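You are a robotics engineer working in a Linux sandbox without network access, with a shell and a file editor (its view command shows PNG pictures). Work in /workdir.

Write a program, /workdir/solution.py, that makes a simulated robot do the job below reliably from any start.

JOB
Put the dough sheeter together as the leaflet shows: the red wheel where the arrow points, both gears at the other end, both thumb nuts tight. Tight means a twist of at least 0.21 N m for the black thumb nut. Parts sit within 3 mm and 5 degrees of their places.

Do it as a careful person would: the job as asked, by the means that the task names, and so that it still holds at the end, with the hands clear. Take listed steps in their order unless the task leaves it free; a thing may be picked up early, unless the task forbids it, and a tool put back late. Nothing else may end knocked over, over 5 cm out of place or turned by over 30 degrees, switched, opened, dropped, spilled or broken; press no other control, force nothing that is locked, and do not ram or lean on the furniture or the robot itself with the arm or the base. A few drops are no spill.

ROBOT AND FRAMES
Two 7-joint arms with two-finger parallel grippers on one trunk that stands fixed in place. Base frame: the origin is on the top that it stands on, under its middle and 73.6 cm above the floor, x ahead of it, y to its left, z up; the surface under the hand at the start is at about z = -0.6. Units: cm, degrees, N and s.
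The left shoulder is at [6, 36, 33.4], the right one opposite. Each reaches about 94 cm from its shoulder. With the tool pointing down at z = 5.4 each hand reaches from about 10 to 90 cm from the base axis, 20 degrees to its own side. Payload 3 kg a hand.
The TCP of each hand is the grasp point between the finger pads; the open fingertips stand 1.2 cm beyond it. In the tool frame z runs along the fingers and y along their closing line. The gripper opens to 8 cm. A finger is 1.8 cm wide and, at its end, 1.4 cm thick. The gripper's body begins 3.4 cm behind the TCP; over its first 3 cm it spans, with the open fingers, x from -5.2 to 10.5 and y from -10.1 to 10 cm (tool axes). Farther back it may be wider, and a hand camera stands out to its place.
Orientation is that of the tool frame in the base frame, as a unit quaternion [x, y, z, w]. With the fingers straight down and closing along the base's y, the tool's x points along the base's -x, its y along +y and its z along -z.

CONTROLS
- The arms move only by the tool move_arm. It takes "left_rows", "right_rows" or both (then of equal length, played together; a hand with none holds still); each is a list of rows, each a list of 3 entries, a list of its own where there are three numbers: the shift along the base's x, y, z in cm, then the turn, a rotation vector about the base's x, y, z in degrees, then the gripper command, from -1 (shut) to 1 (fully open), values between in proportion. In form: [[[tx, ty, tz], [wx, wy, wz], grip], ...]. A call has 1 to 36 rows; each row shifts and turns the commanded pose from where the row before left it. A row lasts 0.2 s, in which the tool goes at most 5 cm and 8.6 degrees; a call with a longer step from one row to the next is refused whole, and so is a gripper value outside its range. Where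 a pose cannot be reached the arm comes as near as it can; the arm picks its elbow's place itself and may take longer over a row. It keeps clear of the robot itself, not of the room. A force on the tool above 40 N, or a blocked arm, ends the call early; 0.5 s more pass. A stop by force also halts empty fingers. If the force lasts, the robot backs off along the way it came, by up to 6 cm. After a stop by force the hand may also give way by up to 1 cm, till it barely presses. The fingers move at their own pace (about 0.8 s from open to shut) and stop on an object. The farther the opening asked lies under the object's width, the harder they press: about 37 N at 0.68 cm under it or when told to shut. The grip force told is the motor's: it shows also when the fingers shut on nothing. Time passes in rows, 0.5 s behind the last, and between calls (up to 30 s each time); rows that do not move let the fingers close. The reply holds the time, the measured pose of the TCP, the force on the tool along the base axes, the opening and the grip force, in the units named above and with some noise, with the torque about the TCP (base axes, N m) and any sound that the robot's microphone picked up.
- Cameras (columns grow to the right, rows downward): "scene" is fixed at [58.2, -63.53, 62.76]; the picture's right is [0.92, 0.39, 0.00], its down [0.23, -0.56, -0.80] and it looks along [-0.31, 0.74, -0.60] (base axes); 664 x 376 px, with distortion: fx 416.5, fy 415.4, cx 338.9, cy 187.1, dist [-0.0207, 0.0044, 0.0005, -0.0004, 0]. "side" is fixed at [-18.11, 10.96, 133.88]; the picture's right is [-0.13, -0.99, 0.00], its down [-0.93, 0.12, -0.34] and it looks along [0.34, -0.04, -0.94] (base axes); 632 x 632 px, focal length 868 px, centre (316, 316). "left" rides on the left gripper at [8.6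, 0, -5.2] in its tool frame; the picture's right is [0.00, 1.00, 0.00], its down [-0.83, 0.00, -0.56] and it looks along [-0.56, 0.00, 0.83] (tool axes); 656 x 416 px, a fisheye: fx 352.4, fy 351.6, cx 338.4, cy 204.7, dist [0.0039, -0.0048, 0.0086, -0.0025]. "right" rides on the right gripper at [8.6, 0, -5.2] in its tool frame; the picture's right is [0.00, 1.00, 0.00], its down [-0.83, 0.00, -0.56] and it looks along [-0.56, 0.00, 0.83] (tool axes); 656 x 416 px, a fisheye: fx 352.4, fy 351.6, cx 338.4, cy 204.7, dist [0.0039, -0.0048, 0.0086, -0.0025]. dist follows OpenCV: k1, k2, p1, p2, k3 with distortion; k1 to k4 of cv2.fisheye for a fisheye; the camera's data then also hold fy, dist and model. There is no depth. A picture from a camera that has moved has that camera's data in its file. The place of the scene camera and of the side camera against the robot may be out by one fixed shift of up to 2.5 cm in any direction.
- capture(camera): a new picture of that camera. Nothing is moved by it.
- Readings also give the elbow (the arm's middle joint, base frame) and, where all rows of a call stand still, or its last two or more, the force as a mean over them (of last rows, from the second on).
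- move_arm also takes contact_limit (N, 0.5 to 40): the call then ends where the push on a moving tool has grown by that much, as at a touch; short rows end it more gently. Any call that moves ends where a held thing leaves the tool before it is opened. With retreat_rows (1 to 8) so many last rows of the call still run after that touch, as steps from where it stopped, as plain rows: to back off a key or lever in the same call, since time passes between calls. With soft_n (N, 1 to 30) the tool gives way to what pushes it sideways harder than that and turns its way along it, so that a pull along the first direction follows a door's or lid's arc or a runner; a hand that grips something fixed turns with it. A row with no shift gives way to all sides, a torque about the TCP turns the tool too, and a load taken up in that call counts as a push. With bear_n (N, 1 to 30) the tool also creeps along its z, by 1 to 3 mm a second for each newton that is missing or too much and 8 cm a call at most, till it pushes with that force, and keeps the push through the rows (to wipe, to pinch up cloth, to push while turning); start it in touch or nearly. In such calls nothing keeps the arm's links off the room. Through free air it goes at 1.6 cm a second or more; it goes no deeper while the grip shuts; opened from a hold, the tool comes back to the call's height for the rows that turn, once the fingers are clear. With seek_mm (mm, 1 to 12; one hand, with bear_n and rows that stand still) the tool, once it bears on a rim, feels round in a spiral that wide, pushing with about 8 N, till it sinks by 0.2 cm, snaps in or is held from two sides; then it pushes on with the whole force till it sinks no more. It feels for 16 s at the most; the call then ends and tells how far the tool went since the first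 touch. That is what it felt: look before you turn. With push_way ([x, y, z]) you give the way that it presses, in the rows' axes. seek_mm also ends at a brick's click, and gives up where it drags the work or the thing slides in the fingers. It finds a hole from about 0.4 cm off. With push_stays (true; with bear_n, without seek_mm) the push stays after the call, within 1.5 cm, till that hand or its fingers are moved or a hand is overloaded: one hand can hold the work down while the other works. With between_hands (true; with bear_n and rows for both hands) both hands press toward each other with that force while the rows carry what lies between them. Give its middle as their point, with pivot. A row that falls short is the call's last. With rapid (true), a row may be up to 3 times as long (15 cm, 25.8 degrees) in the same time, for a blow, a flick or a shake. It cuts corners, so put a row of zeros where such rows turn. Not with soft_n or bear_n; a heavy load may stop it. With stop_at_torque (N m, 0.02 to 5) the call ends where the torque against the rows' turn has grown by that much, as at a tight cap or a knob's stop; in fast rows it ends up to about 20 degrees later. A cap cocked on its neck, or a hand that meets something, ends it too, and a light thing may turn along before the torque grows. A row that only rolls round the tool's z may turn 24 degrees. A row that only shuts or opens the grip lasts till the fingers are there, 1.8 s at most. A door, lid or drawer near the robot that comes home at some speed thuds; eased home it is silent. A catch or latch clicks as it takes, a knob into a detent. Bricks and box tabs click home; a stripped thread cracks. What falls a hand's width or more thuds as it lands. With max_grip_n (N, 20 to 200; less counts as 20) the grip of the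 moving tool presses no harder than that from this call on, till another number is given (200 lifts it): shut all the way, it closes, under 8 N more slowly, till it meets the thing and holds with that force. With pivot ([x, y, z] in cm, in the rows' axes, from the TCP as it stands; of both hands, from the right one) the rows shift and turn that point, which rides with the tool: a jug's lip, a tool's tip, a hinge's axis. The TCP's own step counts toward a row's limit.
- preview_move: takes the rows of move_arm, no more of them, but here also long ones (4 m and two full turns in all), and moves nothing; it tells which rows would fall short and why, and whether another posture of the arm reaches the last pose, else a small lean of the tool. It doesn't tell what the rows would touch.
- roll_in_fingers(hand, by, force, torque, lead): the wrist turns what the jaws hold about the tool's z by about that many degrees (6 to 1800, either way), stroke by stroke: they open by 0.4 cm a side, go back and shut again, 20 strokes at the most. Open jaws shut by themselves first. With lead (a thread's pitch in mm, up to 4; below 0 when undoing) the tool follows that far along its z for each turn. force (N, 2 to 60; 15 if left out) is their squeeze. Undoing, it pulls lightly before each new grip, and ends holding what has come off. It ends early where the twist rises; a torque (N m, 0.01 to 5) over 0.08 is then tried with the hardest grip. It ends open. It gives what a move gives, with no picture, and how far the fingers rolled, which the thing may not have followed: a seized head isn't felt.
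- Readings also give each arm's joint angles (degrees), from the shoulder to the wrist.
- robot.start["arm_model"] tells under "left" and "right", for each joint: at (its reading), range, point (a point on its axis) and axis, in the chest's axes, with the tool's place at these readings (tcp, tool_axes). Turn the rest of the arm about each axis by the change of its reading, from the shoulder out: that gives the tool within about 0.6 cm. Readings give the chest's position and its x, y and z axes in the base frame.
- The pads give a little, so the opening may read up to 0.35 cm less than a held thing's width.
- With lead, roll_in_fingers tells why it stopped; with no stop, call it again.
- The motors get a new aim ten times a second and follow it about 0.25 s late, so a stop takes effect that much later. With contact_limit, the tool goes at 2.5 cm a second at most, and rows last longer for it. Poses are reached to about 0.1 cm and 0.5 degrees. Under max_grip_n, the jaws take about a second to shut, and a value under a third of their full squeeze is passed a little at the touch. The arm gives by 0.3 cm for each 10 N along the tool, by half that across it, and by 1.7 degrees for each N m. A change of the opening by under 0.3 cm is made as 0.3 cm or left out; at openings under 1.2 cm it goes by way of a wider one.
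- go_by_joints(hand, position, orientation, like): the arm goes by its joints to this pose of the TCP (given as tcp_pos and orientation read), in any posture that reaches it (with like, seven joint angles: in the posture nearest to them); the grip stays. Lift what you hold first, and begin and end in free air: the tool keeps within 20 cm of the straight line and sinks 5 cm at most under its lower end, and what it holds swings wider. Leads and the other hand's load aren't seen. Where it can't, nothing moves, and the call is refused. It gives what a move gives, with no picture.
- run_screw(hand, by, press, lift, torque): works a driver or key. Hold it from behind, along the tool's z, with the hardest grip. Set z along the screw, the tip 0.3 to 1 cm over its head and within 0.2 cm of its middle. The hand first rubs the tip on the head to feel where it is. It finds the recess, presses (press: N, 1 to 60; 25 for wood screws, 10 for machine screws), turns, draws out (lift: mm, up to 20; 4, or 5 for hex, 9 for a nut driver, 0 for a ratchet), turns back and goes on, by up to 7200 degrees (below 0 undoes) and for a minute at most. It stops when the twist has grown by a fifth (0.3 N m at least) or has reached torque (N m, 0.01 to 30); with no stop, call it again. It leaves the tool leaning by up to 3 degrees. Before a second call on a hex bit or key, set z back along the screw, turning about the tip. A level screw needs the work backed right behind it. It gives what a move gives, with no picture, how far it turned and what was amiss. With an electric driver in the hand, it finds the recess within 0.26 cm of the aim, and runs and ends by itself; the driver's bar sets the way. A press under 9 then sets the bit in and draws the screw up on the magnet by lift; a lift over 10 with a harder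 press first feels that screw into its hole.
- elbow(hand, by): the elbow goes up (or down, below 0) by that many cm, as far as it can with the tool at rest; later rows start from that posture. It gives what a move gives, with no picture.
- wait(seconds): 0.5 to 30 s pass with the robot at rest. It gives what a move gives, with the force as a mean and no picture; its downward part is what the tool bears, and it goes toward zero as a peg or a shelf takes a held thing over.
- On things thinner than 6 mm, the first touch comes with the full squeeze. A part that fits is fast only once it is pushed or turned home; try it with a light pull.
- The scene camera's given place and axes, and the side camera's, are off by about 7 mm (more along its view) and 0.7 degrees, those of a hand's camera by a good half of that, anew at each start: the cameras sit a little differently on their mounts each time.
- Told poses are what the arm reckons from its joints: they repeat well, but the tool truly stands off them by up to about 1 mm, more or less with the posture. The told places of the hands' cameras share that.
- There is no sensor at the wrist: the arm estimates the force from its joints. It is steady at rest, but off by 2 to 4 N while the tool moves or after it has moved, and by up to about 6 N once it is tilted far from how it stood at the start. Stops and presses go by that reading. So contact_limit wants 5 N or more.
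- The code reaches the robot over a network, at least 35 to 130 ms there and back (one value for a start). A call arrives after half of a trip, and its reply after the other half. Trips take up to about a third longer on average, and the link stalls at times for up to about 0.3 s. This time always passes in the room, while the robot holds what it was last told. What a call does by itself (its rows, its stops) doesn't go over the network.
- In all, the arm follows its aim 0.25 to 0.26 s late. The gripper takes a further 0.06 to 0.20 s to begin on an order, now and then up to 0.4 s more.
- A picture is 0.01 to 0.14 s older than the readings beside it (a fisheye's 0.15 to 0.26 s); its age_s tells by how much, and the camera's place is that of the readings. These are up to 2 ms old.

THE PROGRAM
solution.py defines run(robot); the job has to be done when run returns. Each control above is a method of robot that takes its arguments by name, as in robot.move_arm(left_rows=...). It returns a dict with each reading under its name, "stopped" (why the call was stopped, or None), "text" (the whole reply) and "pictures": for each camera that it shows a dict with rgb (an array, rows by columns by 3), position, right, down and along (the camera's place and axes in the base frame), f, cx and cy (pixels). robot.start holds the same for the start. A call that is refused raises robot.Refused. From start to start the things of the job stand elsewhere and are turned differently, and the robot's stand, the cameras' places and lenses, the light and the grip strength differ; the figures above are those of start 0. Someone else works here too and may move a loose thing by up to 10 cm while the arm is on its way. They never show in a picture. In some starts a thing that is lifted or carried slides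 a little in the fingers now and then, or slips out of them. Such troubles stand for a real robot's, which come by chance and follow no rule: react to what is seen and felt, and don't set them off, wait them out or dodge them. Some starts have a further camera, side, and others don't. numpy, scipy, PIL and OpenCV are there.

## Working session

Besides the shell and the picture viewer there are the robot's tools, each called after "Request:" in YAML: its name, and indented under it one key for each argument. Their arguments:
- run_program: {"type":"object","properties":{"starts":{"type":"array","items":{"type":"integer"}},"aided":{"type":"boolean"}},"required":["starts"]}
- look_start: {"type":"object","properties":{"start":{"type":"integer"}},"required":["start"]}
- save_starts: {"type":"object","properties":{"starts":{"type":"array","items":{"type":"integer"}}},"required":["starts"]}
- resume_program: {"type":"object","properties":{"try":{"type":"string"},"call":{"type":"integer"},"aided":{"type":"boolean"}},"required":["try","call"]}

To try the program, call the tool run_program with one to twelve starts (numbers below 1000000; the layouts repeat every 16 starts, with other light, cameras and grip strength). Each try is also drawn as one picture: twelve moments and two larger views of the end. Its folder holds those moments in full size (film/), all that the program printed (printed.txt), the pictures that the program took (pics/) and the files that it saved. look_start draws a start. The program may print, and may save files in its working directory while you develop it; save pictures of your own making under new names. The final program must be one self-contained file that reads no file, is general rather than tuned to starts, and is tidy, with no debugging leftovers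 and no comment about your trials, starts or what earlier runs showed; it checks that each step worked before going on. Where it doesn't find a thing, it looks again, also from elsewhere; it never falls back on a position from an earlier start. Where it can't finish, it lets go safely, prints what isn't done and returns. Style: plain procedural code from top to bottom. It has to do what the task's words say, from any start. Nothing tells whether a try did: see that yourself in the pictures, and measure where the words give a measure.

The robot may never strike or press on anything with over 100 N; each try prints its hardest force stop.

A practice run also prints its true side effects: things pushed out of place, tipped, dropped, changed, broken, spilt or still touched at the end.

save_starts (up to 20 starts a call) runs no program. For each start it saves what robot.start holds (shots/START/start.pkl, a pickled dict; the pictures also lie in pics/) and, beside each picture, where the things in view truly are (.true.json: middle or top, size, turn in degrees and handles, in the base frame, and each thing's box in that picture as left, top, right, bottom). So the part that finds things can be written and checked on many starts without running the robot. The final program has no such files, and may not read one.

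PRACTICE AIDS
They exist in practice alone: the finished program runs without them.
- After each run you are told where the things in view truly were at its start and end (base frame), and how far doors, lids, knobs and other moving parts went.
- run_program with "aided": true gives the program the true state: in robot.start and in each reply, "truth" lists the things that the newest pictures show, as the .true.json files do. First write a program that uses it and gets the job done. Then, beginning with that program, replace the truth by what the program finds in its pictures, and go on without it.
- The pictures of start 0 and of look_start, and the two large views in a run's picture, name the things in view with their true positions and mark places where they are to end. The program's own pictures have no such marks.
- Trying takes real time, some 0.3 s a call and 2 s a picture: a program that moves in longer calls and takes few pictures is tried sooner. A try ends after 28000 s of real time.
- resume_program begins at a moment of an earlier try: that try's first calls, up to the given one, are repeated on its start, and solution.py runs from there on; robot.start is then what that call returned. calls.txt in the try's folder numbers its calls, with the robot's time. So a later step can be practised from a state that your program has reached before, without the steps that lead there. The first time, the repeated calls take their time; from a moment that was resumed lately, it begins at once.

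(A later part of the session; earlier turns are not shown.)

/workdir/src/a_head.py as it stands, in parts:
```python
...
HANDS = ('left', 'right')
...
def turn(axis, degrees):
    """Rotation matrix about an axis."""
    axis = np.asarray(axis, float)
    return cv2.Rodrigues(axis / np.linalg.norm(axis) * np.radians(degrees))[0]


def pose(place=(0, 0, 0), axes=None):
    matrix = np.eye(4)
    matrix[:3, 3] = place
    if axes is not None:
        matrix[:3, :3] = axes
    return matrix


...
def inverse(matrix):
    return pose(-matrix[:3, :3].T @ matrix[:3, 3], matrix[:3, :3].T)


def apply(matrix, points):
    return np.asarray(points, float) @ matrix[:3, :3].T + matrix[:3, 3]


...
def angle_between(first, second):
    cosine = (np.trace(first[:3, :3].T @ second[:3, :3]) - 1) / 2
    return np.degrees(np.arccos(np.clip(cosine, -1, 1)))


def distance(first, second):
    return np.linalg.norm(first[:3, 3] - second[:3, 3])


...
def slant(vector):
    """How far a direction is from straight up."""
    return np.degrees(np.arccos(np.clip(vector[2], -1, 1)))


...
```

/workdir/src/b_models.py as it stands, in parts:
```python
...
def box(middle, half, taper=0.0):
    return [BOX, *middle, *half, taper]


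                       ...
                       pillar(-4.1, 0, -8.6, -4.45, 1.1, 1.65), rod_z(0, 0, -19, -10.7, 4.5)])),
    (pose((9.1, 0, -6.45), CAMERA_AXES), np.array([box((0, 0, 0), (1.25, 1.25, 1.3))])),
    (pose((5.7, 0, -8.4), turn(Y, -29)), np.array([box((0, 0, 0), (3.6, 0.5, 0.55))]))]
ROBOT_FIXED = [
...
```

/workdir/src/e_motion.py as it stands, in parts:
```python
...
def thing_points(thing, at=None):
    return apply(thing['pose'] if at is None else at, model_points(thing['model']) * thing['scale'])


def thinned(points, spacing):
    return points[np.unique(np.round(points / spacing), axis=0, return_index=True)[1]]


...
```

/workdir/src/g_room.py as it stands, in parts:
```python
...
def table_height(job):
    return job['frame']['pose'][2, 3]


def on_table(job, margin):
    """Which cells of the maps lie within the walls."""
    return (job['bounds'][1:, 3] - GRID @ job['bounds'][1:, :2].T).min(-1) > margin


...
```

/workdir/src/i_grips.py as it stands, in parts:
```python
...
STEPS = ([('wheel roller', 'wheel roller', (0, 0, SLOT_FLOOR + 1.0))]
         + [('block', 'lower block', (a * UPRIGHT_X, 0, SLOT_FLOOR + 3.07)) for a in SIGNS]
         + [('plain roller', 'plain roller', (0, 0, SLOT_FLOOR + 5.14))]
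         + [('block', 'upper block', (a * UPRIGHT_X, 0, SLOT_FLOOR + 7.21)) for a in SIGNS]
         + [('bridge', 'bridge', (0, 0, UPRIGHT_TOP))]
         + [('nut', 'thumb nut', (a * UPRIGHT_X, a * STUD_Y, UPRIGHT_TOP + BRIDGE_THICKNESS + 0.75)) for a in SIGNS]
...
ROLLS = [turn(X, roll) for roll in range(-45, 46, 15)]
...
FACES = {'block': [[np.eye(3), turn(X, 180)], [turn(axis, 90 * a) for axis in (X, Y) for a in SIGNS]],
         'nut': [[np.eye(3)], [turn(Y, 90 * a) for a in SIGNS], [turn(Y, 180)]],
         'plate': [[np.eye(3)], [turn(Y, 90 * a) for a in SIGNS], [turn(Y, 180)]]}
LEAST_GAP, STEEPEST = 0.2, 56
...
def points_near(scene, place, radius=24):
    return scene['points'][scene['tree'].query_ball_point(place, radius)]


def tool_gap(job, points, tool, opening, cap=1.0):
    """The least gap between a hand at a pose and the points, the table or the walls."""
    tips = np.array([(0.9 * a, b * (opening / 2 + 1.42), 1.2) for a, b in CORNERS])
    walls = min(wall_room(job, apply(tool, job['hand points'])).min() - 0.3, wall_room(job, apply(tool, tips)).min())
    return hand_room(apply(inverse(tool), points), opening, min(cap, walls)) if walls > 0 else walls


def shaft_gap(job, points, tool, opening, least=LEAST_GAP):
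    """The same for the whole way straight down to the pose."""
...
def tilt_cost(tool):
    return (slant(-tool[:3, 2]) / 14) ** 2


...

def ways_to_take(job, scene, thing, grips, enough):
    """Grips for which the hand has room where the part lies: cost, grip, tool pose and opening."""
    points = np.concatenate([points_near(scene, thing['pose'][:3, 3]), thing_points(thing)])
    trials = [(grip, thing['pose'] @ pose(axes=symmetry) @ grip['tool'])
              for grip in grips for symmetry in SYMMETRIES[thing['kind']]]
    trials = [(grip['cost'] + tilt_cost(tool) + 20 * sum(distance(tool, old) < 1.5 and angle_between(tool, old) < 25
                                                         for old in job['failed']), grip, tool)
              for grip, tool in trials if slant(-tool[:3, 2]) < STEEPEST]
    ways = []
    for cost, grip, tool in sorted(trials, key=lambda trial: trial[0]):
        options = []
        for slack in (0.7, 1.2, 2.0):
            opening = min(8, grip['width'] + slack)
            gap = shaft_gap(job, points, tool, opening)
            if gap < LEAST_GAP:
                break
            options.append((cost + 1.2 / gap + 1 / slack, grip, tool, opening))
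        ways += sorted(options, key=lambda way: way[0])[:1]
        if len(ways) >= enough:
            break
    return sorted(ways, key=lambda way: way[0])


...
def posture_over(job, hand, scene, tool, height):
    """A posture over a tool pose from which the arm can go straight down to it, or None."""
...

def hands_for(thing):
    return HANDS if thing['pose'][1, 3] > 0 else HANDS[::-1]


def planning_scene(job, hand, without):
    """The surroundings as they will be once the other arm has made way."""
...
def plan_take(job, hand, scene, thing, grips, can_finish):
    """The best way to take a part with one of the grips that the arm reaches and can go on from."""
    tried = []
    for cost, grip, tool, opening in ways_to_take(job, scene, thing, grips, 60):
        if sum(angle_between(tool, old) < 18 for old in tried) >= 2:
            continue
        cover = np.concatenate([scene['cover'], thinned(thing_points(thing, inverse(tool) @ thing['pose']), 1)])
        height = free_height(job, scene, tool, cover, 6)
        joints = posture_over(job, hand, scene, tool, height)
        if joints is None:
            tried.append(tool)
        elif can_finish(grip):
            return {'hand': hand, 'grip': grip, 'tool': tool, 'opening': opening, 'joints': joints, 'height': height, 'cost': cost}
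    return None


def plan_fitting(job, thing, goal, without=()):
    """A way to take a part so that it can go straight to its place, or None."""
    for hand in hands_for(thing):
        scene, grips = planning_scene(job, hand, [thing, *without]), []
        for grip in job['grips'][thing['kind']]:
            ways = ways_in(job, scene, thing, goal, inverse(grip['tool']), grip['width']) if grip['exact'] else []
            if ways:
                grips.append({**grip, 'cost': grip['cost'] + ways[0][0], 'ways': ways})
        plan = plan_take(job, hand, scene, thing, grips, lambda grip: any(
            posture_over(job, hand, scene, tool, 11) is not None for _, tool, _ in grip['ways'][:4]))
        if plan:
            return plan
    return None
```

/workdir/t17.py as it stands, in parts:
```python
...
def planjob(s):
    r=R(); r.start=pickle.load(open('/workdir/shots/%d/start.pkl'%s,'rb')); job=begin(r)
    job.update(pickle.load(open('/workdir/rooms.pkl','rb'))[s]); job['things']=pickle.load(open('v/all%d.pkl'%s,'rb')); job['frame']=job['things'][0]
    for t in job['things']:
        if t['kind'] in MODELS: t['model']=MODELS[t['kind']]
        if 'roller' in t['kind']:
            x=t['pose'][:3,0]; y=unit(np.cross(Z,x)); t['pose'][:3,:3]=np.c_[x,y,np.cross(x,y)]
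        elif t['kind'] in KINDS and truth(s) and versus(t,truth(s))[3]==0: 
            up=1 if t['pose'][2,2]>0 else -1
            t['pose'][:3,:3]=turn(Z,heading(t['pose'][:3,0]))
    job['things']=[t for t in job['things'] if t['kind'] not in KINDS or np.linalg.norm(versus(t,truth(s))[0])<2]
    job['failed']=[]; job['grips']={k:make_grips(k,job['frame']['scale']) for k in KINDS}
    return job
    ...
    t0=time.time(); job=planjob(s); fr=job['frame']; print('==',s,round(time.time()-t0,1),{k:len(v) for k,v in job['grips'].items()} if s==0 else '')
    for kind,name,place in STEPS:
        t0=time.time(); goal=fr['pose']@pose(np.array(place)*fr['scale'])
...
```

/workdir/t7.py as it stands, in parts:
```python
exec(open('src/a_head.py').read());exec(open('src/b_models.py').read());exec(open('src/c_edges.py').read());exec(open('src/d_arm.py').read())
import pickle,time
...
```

```bash
cd /workdir; python3 - <<'E'
s=open('src/i_grips.py').read()
s=s.replace('''def hands_for(thing):
    return HANDS if thing['pose'][1, 3] > 0 else HANDS[::-1]
''','''def stretch(job, hand, places):
    """How far places are from an arm's handiest distance."""
    return np.abs(np.linalg.norm(places[..., :2] - job['arms'][hand]['point'][0, :2], axis=-1) - 48)


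def hands_for(job, place):
    return sorted(HANDS, key=lambda hand: stretch(job, hand, place) - 4 * (hand == job['busy']))
''').replace("for hand in hands_for(thing):","for hand in hands_for(job, thing['pose'][:3, 3]):")
s=s.replace('''def ways_to_take(job, scene, thing, grips, enough):
    """Grips for which the hand has room where the part lies: cost, grip, tool pose and opening."""''','''def ways_to_take(job, scene, thing, grips):
    """Grips for which the hand has room where the part lies, the best first: cost, grip, tool pose and opening."""''')
s=s.replace('''        if len(ways) >= enough:
            break
    return sorted(ways, key=lambda way: way[0])
''','''        ways.sort(key=lambda way: way[0])
        while ways and ways[0][0] < cost + 1.75:
            yield ways.pop(0)
    yield from ways
''')
s=s.replace('''    for cost, grip, tool, opening in ways_to_take(job, scene, thing, grips, 60):
        if sum(angle_between(tool, old) < 18 for old in tried) >= 2:
            continue
''','''    for cost, grip, tool, opening in ways_to_take(job, scene, thing, grips):
        if any(angle_between(tool, old) < 13 for old in tried):
            continue
''')
s+='''

def lying_rank(thing):
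    """How many quarter turns a part is from lying on its right face."""
    levels = FACES.get(thing['kind'], [[np.eye(3)]])
    return int(np.argmax([max(face[2] @ thing['pose'][2, :3] for face in faces) for faces in levels]))


def ways_to_rest(job, thing, seat, width):
    """How a part that sits so in the hand can be laid on the open table: cost, rank of the face, and the part's pose."""
    faces = [[turn(Y, -5) @ roll for roll in ROLLS]] if thing['kind'] == 'wheel roller' else [ROLLS]
    ways = []
    for rank, level in enumerate(FACES.get(thing['kind'], faces if 'roller' in thing['kind'] else [[np.eye(3)]])):
        for face in level:
            for ease in (0, -7, 7, -14, 14) if thing['kind'] in ('block', 'nut') else (0,):
                at = pose(axes=face @ turn(seat[1, :3], ease))
                at[:3, 3] = 35, 0, table_height(job) - thing_points(thing, at)[:, 2].min()
                tool = at @ inverse(seat)
                if slant(-tool[:3, 2]) < STEEPEST and tool_gap(job, np.zeros((0, 3)), tool, width + 1) > 0.1:
                    ways.append((40 * rank + abs(ease) + tilt_cost(tool) / 2, rank, at))
                    break
    return sorted(ways, key=lambda way: way[0])


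def plan_laying_down(job, hand, scene, thing, seat, width):
    """A free spot to lay a part on: the part's pose, the tool's, and the posture over it; or None."""
    heights = scene['points'][:, 2] - table_height(job)
    low, tall = (cKDTree(scene['points'][(heights > least) & (heights < 22), :2], balanced_tree=False) for least in (-1, 3.5))
    spots = GRID[::8, ::8][(on_table(job, 8) & (GRID[..., 0] > 10))[::8, ::8]]
    room = low.query(spots)[0]
    cost = (np.maximum(0, 13 - tall.query(spots)[0]) + np.maximum(0, 6 - room) + 0.04 * np.linalg.norm(spots - thing['pose'][:2, 3], axis=1)
            + 0.4 * np.maximum(0, stretch(job, hand, spots) - 11) + 100 * (room < 3))
    tried = 0
    for _, _, lying in ways_to_rest(job, thing, seat, width)[:2]:
        for spot in spots[np.argsort(cost)[:150]]:
            points = points_near(scene, (*spot, 0), 32)
            for yaw in range(0, 360, 30):
                at = pose((*spot, lying[2, 3]), turn(Z, yaw) @ lying[:3, :3])
                tool = at @ inverse(seat)
                if low.query(thinned(thing_points(thing, at), 1)[:, :2])[0].min() > 1.5 and shaft_gap(job, points, tool, width + 1) > 0.1:
                    joints, tried = posture_over(job, hand, scene, tool, 8), tried + 1
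                    if joints is not None:
                        return {'at': at, 'tool': tool, 'joints': joints, 'height': 8}
                    if tried > 80:
                        return None
    return None


def plan_shifting(job, thing, without=()):
    """A way to take a part so that it can be laid down elsewhere, on a better face if need be; or None."""
    grips, plans = [], []
    for grip in job['grips'][thing['kind']]:
        ways = ways_to_rest(job, thing, inverse(grip['tool']), grip['width'])
        if ways and ways[0][1] <= max(lying_rank(thing) - 1, 0):
            grips.append({**grip, 'cost': grip['cost'] + ways[0][0]})
    for hand in hands_for(job, thing['pose'][:3, 3]):
        scene = planning_scene(job, hand, [thing, *without])
        plan = plan_take(job, hand, scene, thing, grips,
                         lambda grip: plan_laying_down(job, hand, scene, thing, inverse(grip['tool']), grip['width']))
        if plan:
            return plan
    return None
'''
s=s.replace("    grips, plans = [], []\n","    grips = []\n")
open('src/i_grips.py','w').write(s)
s=open('src/b_models.py').read()
s=s.replace("np.array([box((0, 0, 0), (1.25, 1.25, 1.3))])","np.array([box((0, 0, 0), (1.45, 1.45, 1.5))])").replace("(3.6, 0.5, 0.55)","(3.6, 0.9, 0.7)")
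open('src/b_models.py','w').write(s)
s=open('t17.py').read()
s=s[:s.index("    for kind,name,place in STEPS")].replace("job['failed']=[];","job['failed']=[]; job['busy']='left';")+'''    def shift(t):
        t0=time.time(); p=plan_shifting(job,t)
        if not p: print('   shift',t['kind'],t['pose'][:3,3].round(1),'NONE','%.1fs'%(time.time()-t0)); return False
        d=plan_laying_down(job,p['hand'],planning_scene(job,p['hand'],[t]),t,inverse(p['grip']['tool']),p['grip']['width'])
        print('   shift',t['kind'],t['pose'][:2,3].round(0),p['hand'][0],'c%.1f'%p['cost'],'tilt %.0f/%.0f'%(slant(-p['tool'][:3,2]),slant(-d['tool'][:3,2])),'w%.1f'%p['grip']['width'],'tcp',p['grip']['tool'][:3,3].round(1),'op+%.1f'%(p['opening']-p['grip']['width']),'to',d['at'][:2,3],'%.1fs'%(time.time()-t0))
        t['pose']=d['at']; return True
    for t in job['things']:
        if t['kind'] in ('block','nut') and (np.abs(apply(inverse(fr['pose']),t['pose'][:3,3])[:2])<np.array([10,8.5])*fr['scale']).all(): shift(t)
    for kind,name,place in STEPS:
        goal=fr['pose']@pose(np.array(place)*fr['scale'])
        ts=[t for t in job['things'] if t['kind']==kind and not t['placed']]
        if not ts: continue
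        t=ts[0]
        for k in range(3):
            t0=time.time(); p=plan_fitting(job,t,goal)
            if p:
                w=p['grip']['ways'][0]; job['busy']=p['hand']
                if p['cost']>9 or k: print(name[:9].ljust(9),t['pose'][:2,3].round(0),p['hand'][0],'c%.1f'%p['cost'],'tilt %.0f/%.0f'%(slant(-p['tool'][:3,2]),slant(-w[1][:3,2])),'tcp',p['grip']['tool'][:3,3].round(1),'op+%.1f'%(p['opening']-p['grip']['width']),'h',p['height'],'short %.1f'%w[2],'%.1fs'%(time.time()-t0))
                break
            print(name[:9].ljust(9),t['pose'][:3,3].round(1),'NONE','%.1fs'%(time.time()-t0))
            if not shift(t): break
        t['pose']=goal; t['placed']=True
'''
open('t17.py','w').write(s)
E
export OMP_NUM_THREADS=1; python3 t17.py 0 2 4 6 8 10 12 14 > v/a.txt 2>&1 & python3 t17.py 1 3 5 7 9 11 13 15 > v/b.txt 2>&1; wait; cat v/a.txt v/b.txt
```

```text
== 0 1.8 {'wheel roller': 134, 'plain roller': 173, 'bridge': 61, 'plate': 321, 'block': 598, 'nut': 74}
   shift block [35.2 -3.9  1.4] NONE 3.1s
   shift block [27.7  6.8  1.3] NONE 2.9s
wheel rol [ 13.4 -10.7   2.1] NONE 0.8s
   shift wheel roller [ 13. -11.] l c2.1 tilt 0/0 w4.1 tcp [0.8 0.  0. ] op+2.0 to [ 12. -15.] 0.4s
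wheel rol [ 12.  -15.    2.4] NONE 0.8s
   shift wheel roller [ 12. -15.] l c2.1 tilt 0/0 w4.1 tcp [0.8 0.  0. ] op+2.0 to [ 12. -15.] 0.4s
wheel rol [ 12.  -15.    2.4] NONE 0.8s
   shift wheel roller [ 12. -15.] l c2.1 tilt 0/0 w4.1 tcp [0.8 0.  0. ] op+2.0 to [ 12. -15.] 0.4s
lower blo [35.2 -3.9  1.4] NONE 7.7s
   shift block [35.2 -3.9  1.4] NONE 4.8s
lower blo [27.7  6.8  1.3] NONE 8.0s
   shift block [27.7  6.8  1.3] NONE 4.9s
thumb nut [ 3.5 21.1 -0.1] NONE 0.9s
   shift nut [ 3.5 21.1 -0.1] NONE 0.2s
== 2 1.8 
   shift block [37.6 -2.3  1.4] NONE 2.8s
wheel rol [ 21. -14.] l c14.1 tilt 12/20 tcp [-2.2  0.   0. ] op+2.0 h 13.5 short 0.0 0.4s
lower blo [36.6  6.7  0.6] NONE 7.1s
   shift block [37.  7.] l c13.4 tilt 20/20 w2.8 tcp [-0.1  0.   1.6] op+2.0 to [50. 31.] 1.7s
lower blo [50. 31.] l c8.6 tilt 0/0 tcp [0.  0.  0.8] op+2.0 h 6.0 short 3.6 3.7s
lower blo [37.6 -2.3  1.4] NONE 6.8s
   shift block [37.6 -2.3  1.4] NONE 4.7s
upper blo [22.  5.] r c20.0 tilt 30/30 tcp [ 0.  -0.2  1.2] op+0.7 h 6.0 short 0.6 1.3s
upper blo [22.8 -0.3  0.5] NONE 2.6s
   shift block [23. -0.] r c5.1 tilt 10/10 w2.8 tcp [-0.2  0.   1.1] op+2.0 to [ 46. -49.] 1.5s
upper blo [ 46. -49.] r c5.8 tilt 0/0 tcp [0.  0.  0.8] op+2.0 h 6.0 short 0.6 1.2s
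== 4 1.8 
   shift block [35.5 -0.7  1.1] NONE 2.9s
   shift block [29.  6.] r c7.9 tilt 20/20 w2.2 tcp [-0.   0.8  0.9] op+2.0 to [14. 15.] 1.5s
wheel rol [ 34. -42.] r c10.6 tilt 4/10 tcp [-2.2  0.   0. ] op+2.0 h 6.0 short 0.0 0.4s
lower blo [35.5 -0.7  1.1] NONE 6.7s
   shift block [35.5 -0.7  1.1] NONE 4.2s
thumb nut [12.1 24.8 -0.3] NONE 0.7s
   shift nut [12.1 24.8 -0.3] NONE 0.2s
== 6 1.7 
wheel rol [ 11.5 -13.5   1.7] NONE 0.8s
   shift wheel roller [ 11. -14.] l c2.1 tilt 1/0 w4.2 tcp [0.8 0.  0. ] op+2.0 to [ 12. -13.] 0.5s
wheel rol [ 12. -13.   2.] NONE 0.8s
   shift wheel roller [ 12. -13.] l c2.1 tilt 0/0 w4.2 tcp [0.8 0.  0. ] op+2.0 to [ 12. -13.] 0.5s
wheel rol [ 12. -13.   2.] NONE 0.8s
   shift wheel roller [ 12. -13.] l c2.1 tilt 0/0 w4.2 tcp [0.8 0.  0. ] op+2.0 to [ 12. -13.] 0.5s
upper blo [26. 50.] l c24.5 tilt 40/40 tcp [ 0.  -0.4  1.2] op+2.0 h 6.0 short 0.6 1.8s
upper blo [23. 39.] r c10.2 tilt 20/20 tcp [-0.   0.4  1.1] op+2.0 h 12.0 short 0.6 4.0s
bridge    [46.1 24.6  0.5] NONE 3.3s
   shift bridge [46.1 24.6  0.5] NONE 0.8s
feed plat [67.2 35.3 -1. ] NONE 5.2s
   shift plate [67. 35.] l c3.4 tilt 0/0 w0.5 tcp [5.7 0.  2.2] op+2.0 to [64. 41.] 0.4s
feed plat [64. 41.] l c7.5 tilt 10/10 tcp [ 5.7 -2.   2.6] op+2.0 h 6.0 short 0.0 2.2s
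== 8 1.7 
wheel rol [  9.6 -13.8   1.8] NONE 0.6s
   shift wheel roller [ 10. -14.] l c2.1 tilt 0/0 w4.1 tcp [0.8 0.  0. ] op+2.0 to [40. 53.] 0.6s
wheel rol [40. 53.  2.] NONE 0.6s
   shift wheel roller [40. 53.] l c5.0 tilt 10/10 w4.1 tcp [0.8 0.  0. ] op+2.0 to [40. 53.] 0.7s
wheel rol [40. 53.  2.] NONE 0.6s
   shift wheel roller [40. 53.] l c5.0 tilt 10/10 w4.1 tcp [0.8 0.  0. ] op+2.0 to [40. 53.] 0.8s
lower blo [ 26.  -10.7  -0. ] NONE 6.7s
   shift block [ 26. -11.] l c13.2 tilt 10/10 w3.3 tcp [0.2 0.  1.1] op+2.0 to [56. 41.] 1.7s
lower blo [56. 41.] l c8.4 tilt 10/10 tcp [-0.   0.1  0.8] op+2.0 h 6.0 short 2.4 3.4s
lower blo [21. -1.] l c16.7 tilt 20/20 tcp [ 0.  -0.8  0.9] op+2.0 h 7.5 short 2.4 3.2s
upper blo [11. 19.] r c11.0 tilt 20/20 tcp [-0.   0.4  1.1] op+2.0 h 6.0 short 0.6 1.5s
upper blo [47. 41.] l c10.1 tilt 9/20 tcp [-0.   0.   1.2] op+2.0 h 6.0 short 0.6 1.6s
thumb nut [17.  29.9 -0.3] NONE 0.7s
   shift nut [17.  29.9 -0.3] NONE 0.3s
thumb nut [31.4 21.4  0.2] NONE 0.7s
   shift nut [31. 21.] l c22.1 tilt 9/26 w2.9 tcp [-0.5  0.   0.7] op+1.2 to [52. 39.] 0.3s
thumb nut [52. 39.] l c6.3 tilt 14/0 tcp [0.  0.  0.9] op+2.0 h 6.0 short 0.0 0.5s
== 10 1.7 
   shift block [34.4  5.1  1.1] NONE 2.3s
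wheel rol [ 16. -17.] l c9.1 tilt 15/10 tcp [-0.8  0.   0. ] op+2.0 h 6.0 short 0.0 0.3s
lower blo [46.4 50.7  0.5] NONE 7.1s
   shift block [46.4 50.7  0.5] NONE 1.0s
lower blo [34.4  5.1  1.1] NONE 7.6s
   shift block [34.4  5.1  1.1] NONE 4.2s
upper blo [15. 22.] r c11.6 tilt 20/20 tcp [-0.   0.4  1.1] op+2.0 h 7.5 short 0.6 1.6s
bridge    [44.3 22.3 -0.1] NONE 3.2s
   shift bridge [44.3 22.3 -0.1] NONE 0.7s
thumb nut [36.1 41.8  1.2] NONE 3.1s
   shift nut [36. 42.] l c7.5 tilt 20/20 w3.0 tcp [0.3 0.  0.8] op+2.0 to [42. 61.] 3.7s
thumb nut [42. 61.] l c4.9 tilt 0/0 tcp [0.  0.  0.9] op+2.0 h 6.0 short 0.0 0.9s
thumb nut [36. 55.] l c9.4 tilt 27/0 tcp [0.  0.  1.2] op+2.0 h 6.0 short 0.0 0.5s
== 12 1.8 
lower blo [28. 41.] l c17.0 tilt 30/30 tcp [ 0.  -0.6  1. ] op+2.0 h 6.0 short 2.1 5.3s
upper blo [16.  1.] r c11.4 tilt 20/20 tcp [-0.   0.4  1.1] op+2.0 h 9.0 short 0.6 1.6s
upper blo [22. 29.] r c17.8 tilt 30/30 tcp [ 0.  -0.6  1. ] op+2.0 h 13.5 short 0.6 1.6s
thumb nut [36.7  8.6  0.3] NONE 1.1s
   shift nut [36.7  8.6  0.3] NONE 1.4s
== 14 1.9 
wheel rol [17.6 -4.8  1.9] NONE 0.7s
   shift wheel roller [17.6 -4.8  1.9] NONE 1.1s
upper blo [11. 21.] r c11.8 tilt 20/20 tcp [ 0.  -0.   1.2] op+2.0 h 6.0 short 0.6 1.5s
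upper blo [19. 20.] r c12.1 tilt 20/20 tcp [-0.   0.8  0.9] op+2.0 h 6.0 short 0.6 1.5s
thumb nut [33.1 56.6  0.2] NONE 0.7s
   shift nut [33.1 56.6  0.2] NONE 0.2s
== 1 1.9 
wheel rol [ 28.3 -20.8   2.3] NONE 0.7s
   shift wheel roller [ 28. -21.] l c7.7 tilt 5/5 w3.8 tcp [2.8 0.  0. ] op+2.0 to [ 16. -17.] 0.8s
wheel rol [ 16. -17.] l c6.2 tilt 10/5 tcp [1.4 0.  0. ] op+2.0 h 6.0 short 0.0 0.3s
== 3 1.8 
wheel rol [18.5 -3.9  2.3] NONE 0.5s
   shift wheel roller [18. -4.] l c2.1 tilt 0/0 w4.1 tcp [0.8 0.  0. ] op+2.0 to [ 12. -15.] 0.4s
wheel rol [ 12.  -15.    2.5] NONE 0.5s
   shift wheel roller [ 12. -15.] l c2.1 tilt 0/0 w4.1 tcp [0.8 0.  0. ] op+2.0 to [ 12. -15.] 0.4s
wheel rol [ 12.  -15.    2.5] NONE 0.4s
   shift wheel roller [ 12. -15.] l c2.1 tilt 0/0 w4.1 tcp [0.8 0.  0. ] op+2.0 to [ 12. -15.] 0.4s
lower blo [29. 48.] l c18.0 tilt 30/30 tcp [ 0.  -0.6  1. ] op+2.0 h 6.0 short 2.4 4.5s
thumb nut [35.9 38.3  1.4] NONE 2.4s
   shift nut [36. 38.] l c8.4 tilt 20/20 w2.9 tcp [-0.3  0.   0.8] op+2.0 to [42. 47.] 2.5s
thumb nut [42. 47.] l c5.3 tilt 0/0 tcp [0.  0.  1.2] op+2.0 h 6.0 short 0.0 0.9s
== 5 1.8 
lower blo [32.7 22.1  0.8] NONE 5.9s
   shift block [33. 22.] l c11.8 tilt 22/10 w2.6 tcp [-0.3  0.   1.5] op+0.7 to [48. 43.] 1.2s
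lower blo [48. 43.] l c7.7 tilt 10/10 tcp [ 0.  -0.1  0.8] op+2.0 h 6.0 short 1.8 3.2s
upper blo [19.   9.8  0.3] NONE 1.5s
   shift block [19. 10.] r c4.7 tilt 0/0 w2.6 tcp [0.  0.  1.5] op+2.0 to [16. 13.] 1.2s
upper blo [16. 13.] r c6.2 tilt 0/0 tcp [0.  0.  1.2] op+2.0 h 6.0 short 0.3 0.8s
bridge    [35. 36.] l c9.9 tilt 20/20 tcp [-0.3  0.   2.5] op+2.0 h 6.0 short 0.0 2.1s
thumb nut [19.9 36.3  0.7] NONE 0.7s
   shift nut [19.9 36.3  0.7] NONE 0.4s
== 7 1.8 
lower blo [43.  9.] l c15.6 tilt 20/20 tcp [-0.   0.2  0.7] op+0.7 h 6.0 short 2.4 3.4s
lower blo [ 6. 20.] r c13.3 tilt 20/20 tcp [-0.   0.4  1.1] op+2.0 h 6.0 short 1.8 4.0s
thumb nut [28.4 41.2  0.9] NONE 1.8s
   shift nut [28.4 41.2  0.9] NONE 1.6s
== 9 1.8 
wheel rol [ 23.1 -18.1   2.6] NONE 0.6s
   shift wheel roller [ 23. -18.] l c2.1 tilt 3/0 w4.1 tcp [0.8 0.  0. ] op+2.0 to [ 12. -15.] 0.4s
wheel rol [ 12.  -15.    2.4] NONE 0.6s
   shift wheel roller [ 12. -15.] l c2.1 tilt 0/0 w4.1 tcp [0.8 0.  0. ] op+2.0 to [ 12. -15.] 0.4s
wheel rol [ 12.  -15.    2.4] NONE 0.6s
   shift wheel roller [ 12. -15.] l c2.1 tilt 0/0 w4.1 tcp [0.8 0.  0. ] op+2.0 to [ 12. -15.] 0.4s
lower blo [56.6 40.4  0.4] NONE 6.4s
   shift block [57. 40.] l c15.0 tilt 20/20 w2.9 tcp [ 0.1 -0.4  1. ] op+2.0 to [56. 47.] 1.3s
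lower blo [56. 47.] l c12.0 tilt 10/10 tcp [-0.   0.6  0.8] op+2.0 h 12.0 short 2.4 3.2s
upper blo [19. 35.] r c10.7 tilt 20/20 tcp [-0.   0.4  1.1] op+2.0 h 6.0 short 0.6 1.5s
bridge    [32. 44.] l c9.5 tilt 20/20 tcp [0.3 0.  2.6] op+2.0 h 6.0 short 0.0 2.2s
== 11 1.9 
wheel rol [  6.1 -18.6   2.4] NONE 0.8s
   shift wheel roller [  6.1 -18.6   2.4] NONE 1.2s
lower blo [20.  9.] r c22.0 tilt 30/30 tcp [ 0.  -1.   0.8] op+2.0 h 9.0 short 2.1 3.5s
upper blo [20.6 30.   0.4] NONE 2.9s
   shift block [21. 30.] r c4.3 tilt 0/0 w2.7 tcp [0.  0.  1.1] op+2.0 to [18. 19.] 1.1s
upper blo [18. 19.] r c5.8 tilt 0/0 tcp [0.  0.  0.8] op+2.0 h 6.0 short 0.6 1.5s
bridge    [44.7 12.3  0.3] NONE 3.4s
   shift bridge [44.7 12.3  0.3] NONE 0.8s
== 13 2.0 
wheel rol [47.7 -9.7  1.9] NONE 1.2s
   shift wheel roller [47.7 -9.7  1.9] NONE 1.4s
lower blo [19.  2.] r c9.4 tilt 10/10 tcp [ 0.  -0.6  1.1] op+1.2 h 6.0 short 1.5 3.4s
upper blo [48.3  4.9  0.4] NONE 1.7s
   shift block [48.  5.] l c3.7 tilt 10/10 w2.1 tcp [ 0.  -0.1  0.8] op+2.0 to [52. 37.] 1.3s
upper blo [52.  37.   0.3] NONE 1.7s
   shift block [52. 37.] l c2.7 tilt 0/0 w2.1 tcp [0.  0.  0.8] op+2.0 to [52. 37.] 1.2s
upper blo [52.  37.   0.3] NONE 1.7s
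   shift block [52. 37.] l c2.7 tilt 0/0 w2.1 tcp [0.  0.  0.8] op+2.0 to [52. 37.] 1.2s
feed plat [17.1 45.3 -0.2] NONE 4.5s
   shift plate [17. 45.] r c16.7 tilt 40/40 w5.3 tcp [5.6 0.  2. ] op+2.0 to [16. 17.] 2.5s
feed plat [16. 17.] r c7.0 tilt 10/10 tcp [5.  0.2 2.4] op+2.0 h 6.0 short 0.0 2.2s
== 15 1.7 
   shift block [34.9  2.   1.4] NONE 2.6s
wheel rol [ 34.4 -27.4   4.2] NONE 0.6s
   shift wheel roller [ 34. -27.] l c2.1 tilt 0/5 w4.2 tcp [0.8 0.  0. ] op+2.0 to [56. 47.] 0.4s
wheel rol [56.  47.   2.5] NONE 0.6s
   shift wheel roller [56. 47.] l c2.1 tilt 0/0 w4.2 tcp [0.8 0.  0. ] op+2.0 to [56. 47.] 0.3s
wheel rol [56.  47.   2.5] NONE 0.6s
   shift wheel roller [56. 47.] l c2.1 tilt 0/0 w4.2 tcp [0.8 0.  0. ] op+2.0 to [56. 47.] 0.3s
lower blo [46.  5.] l c9.1 tilt 10/10 tcp [ 0.  -0.6  0.8] op+2.0 h 6.0 short 2.4 3.5s
lower blo [34.9  2.   1.4] NONE 6.7s
   shift block [34.9  2.   1.4] NONE 5.0s
bridge    [33. 27.] l c11.4 tilt 29/20 tcp [0.3 0.  2.7] op+2.0 h 6.0 short 0.0 2.6s
```

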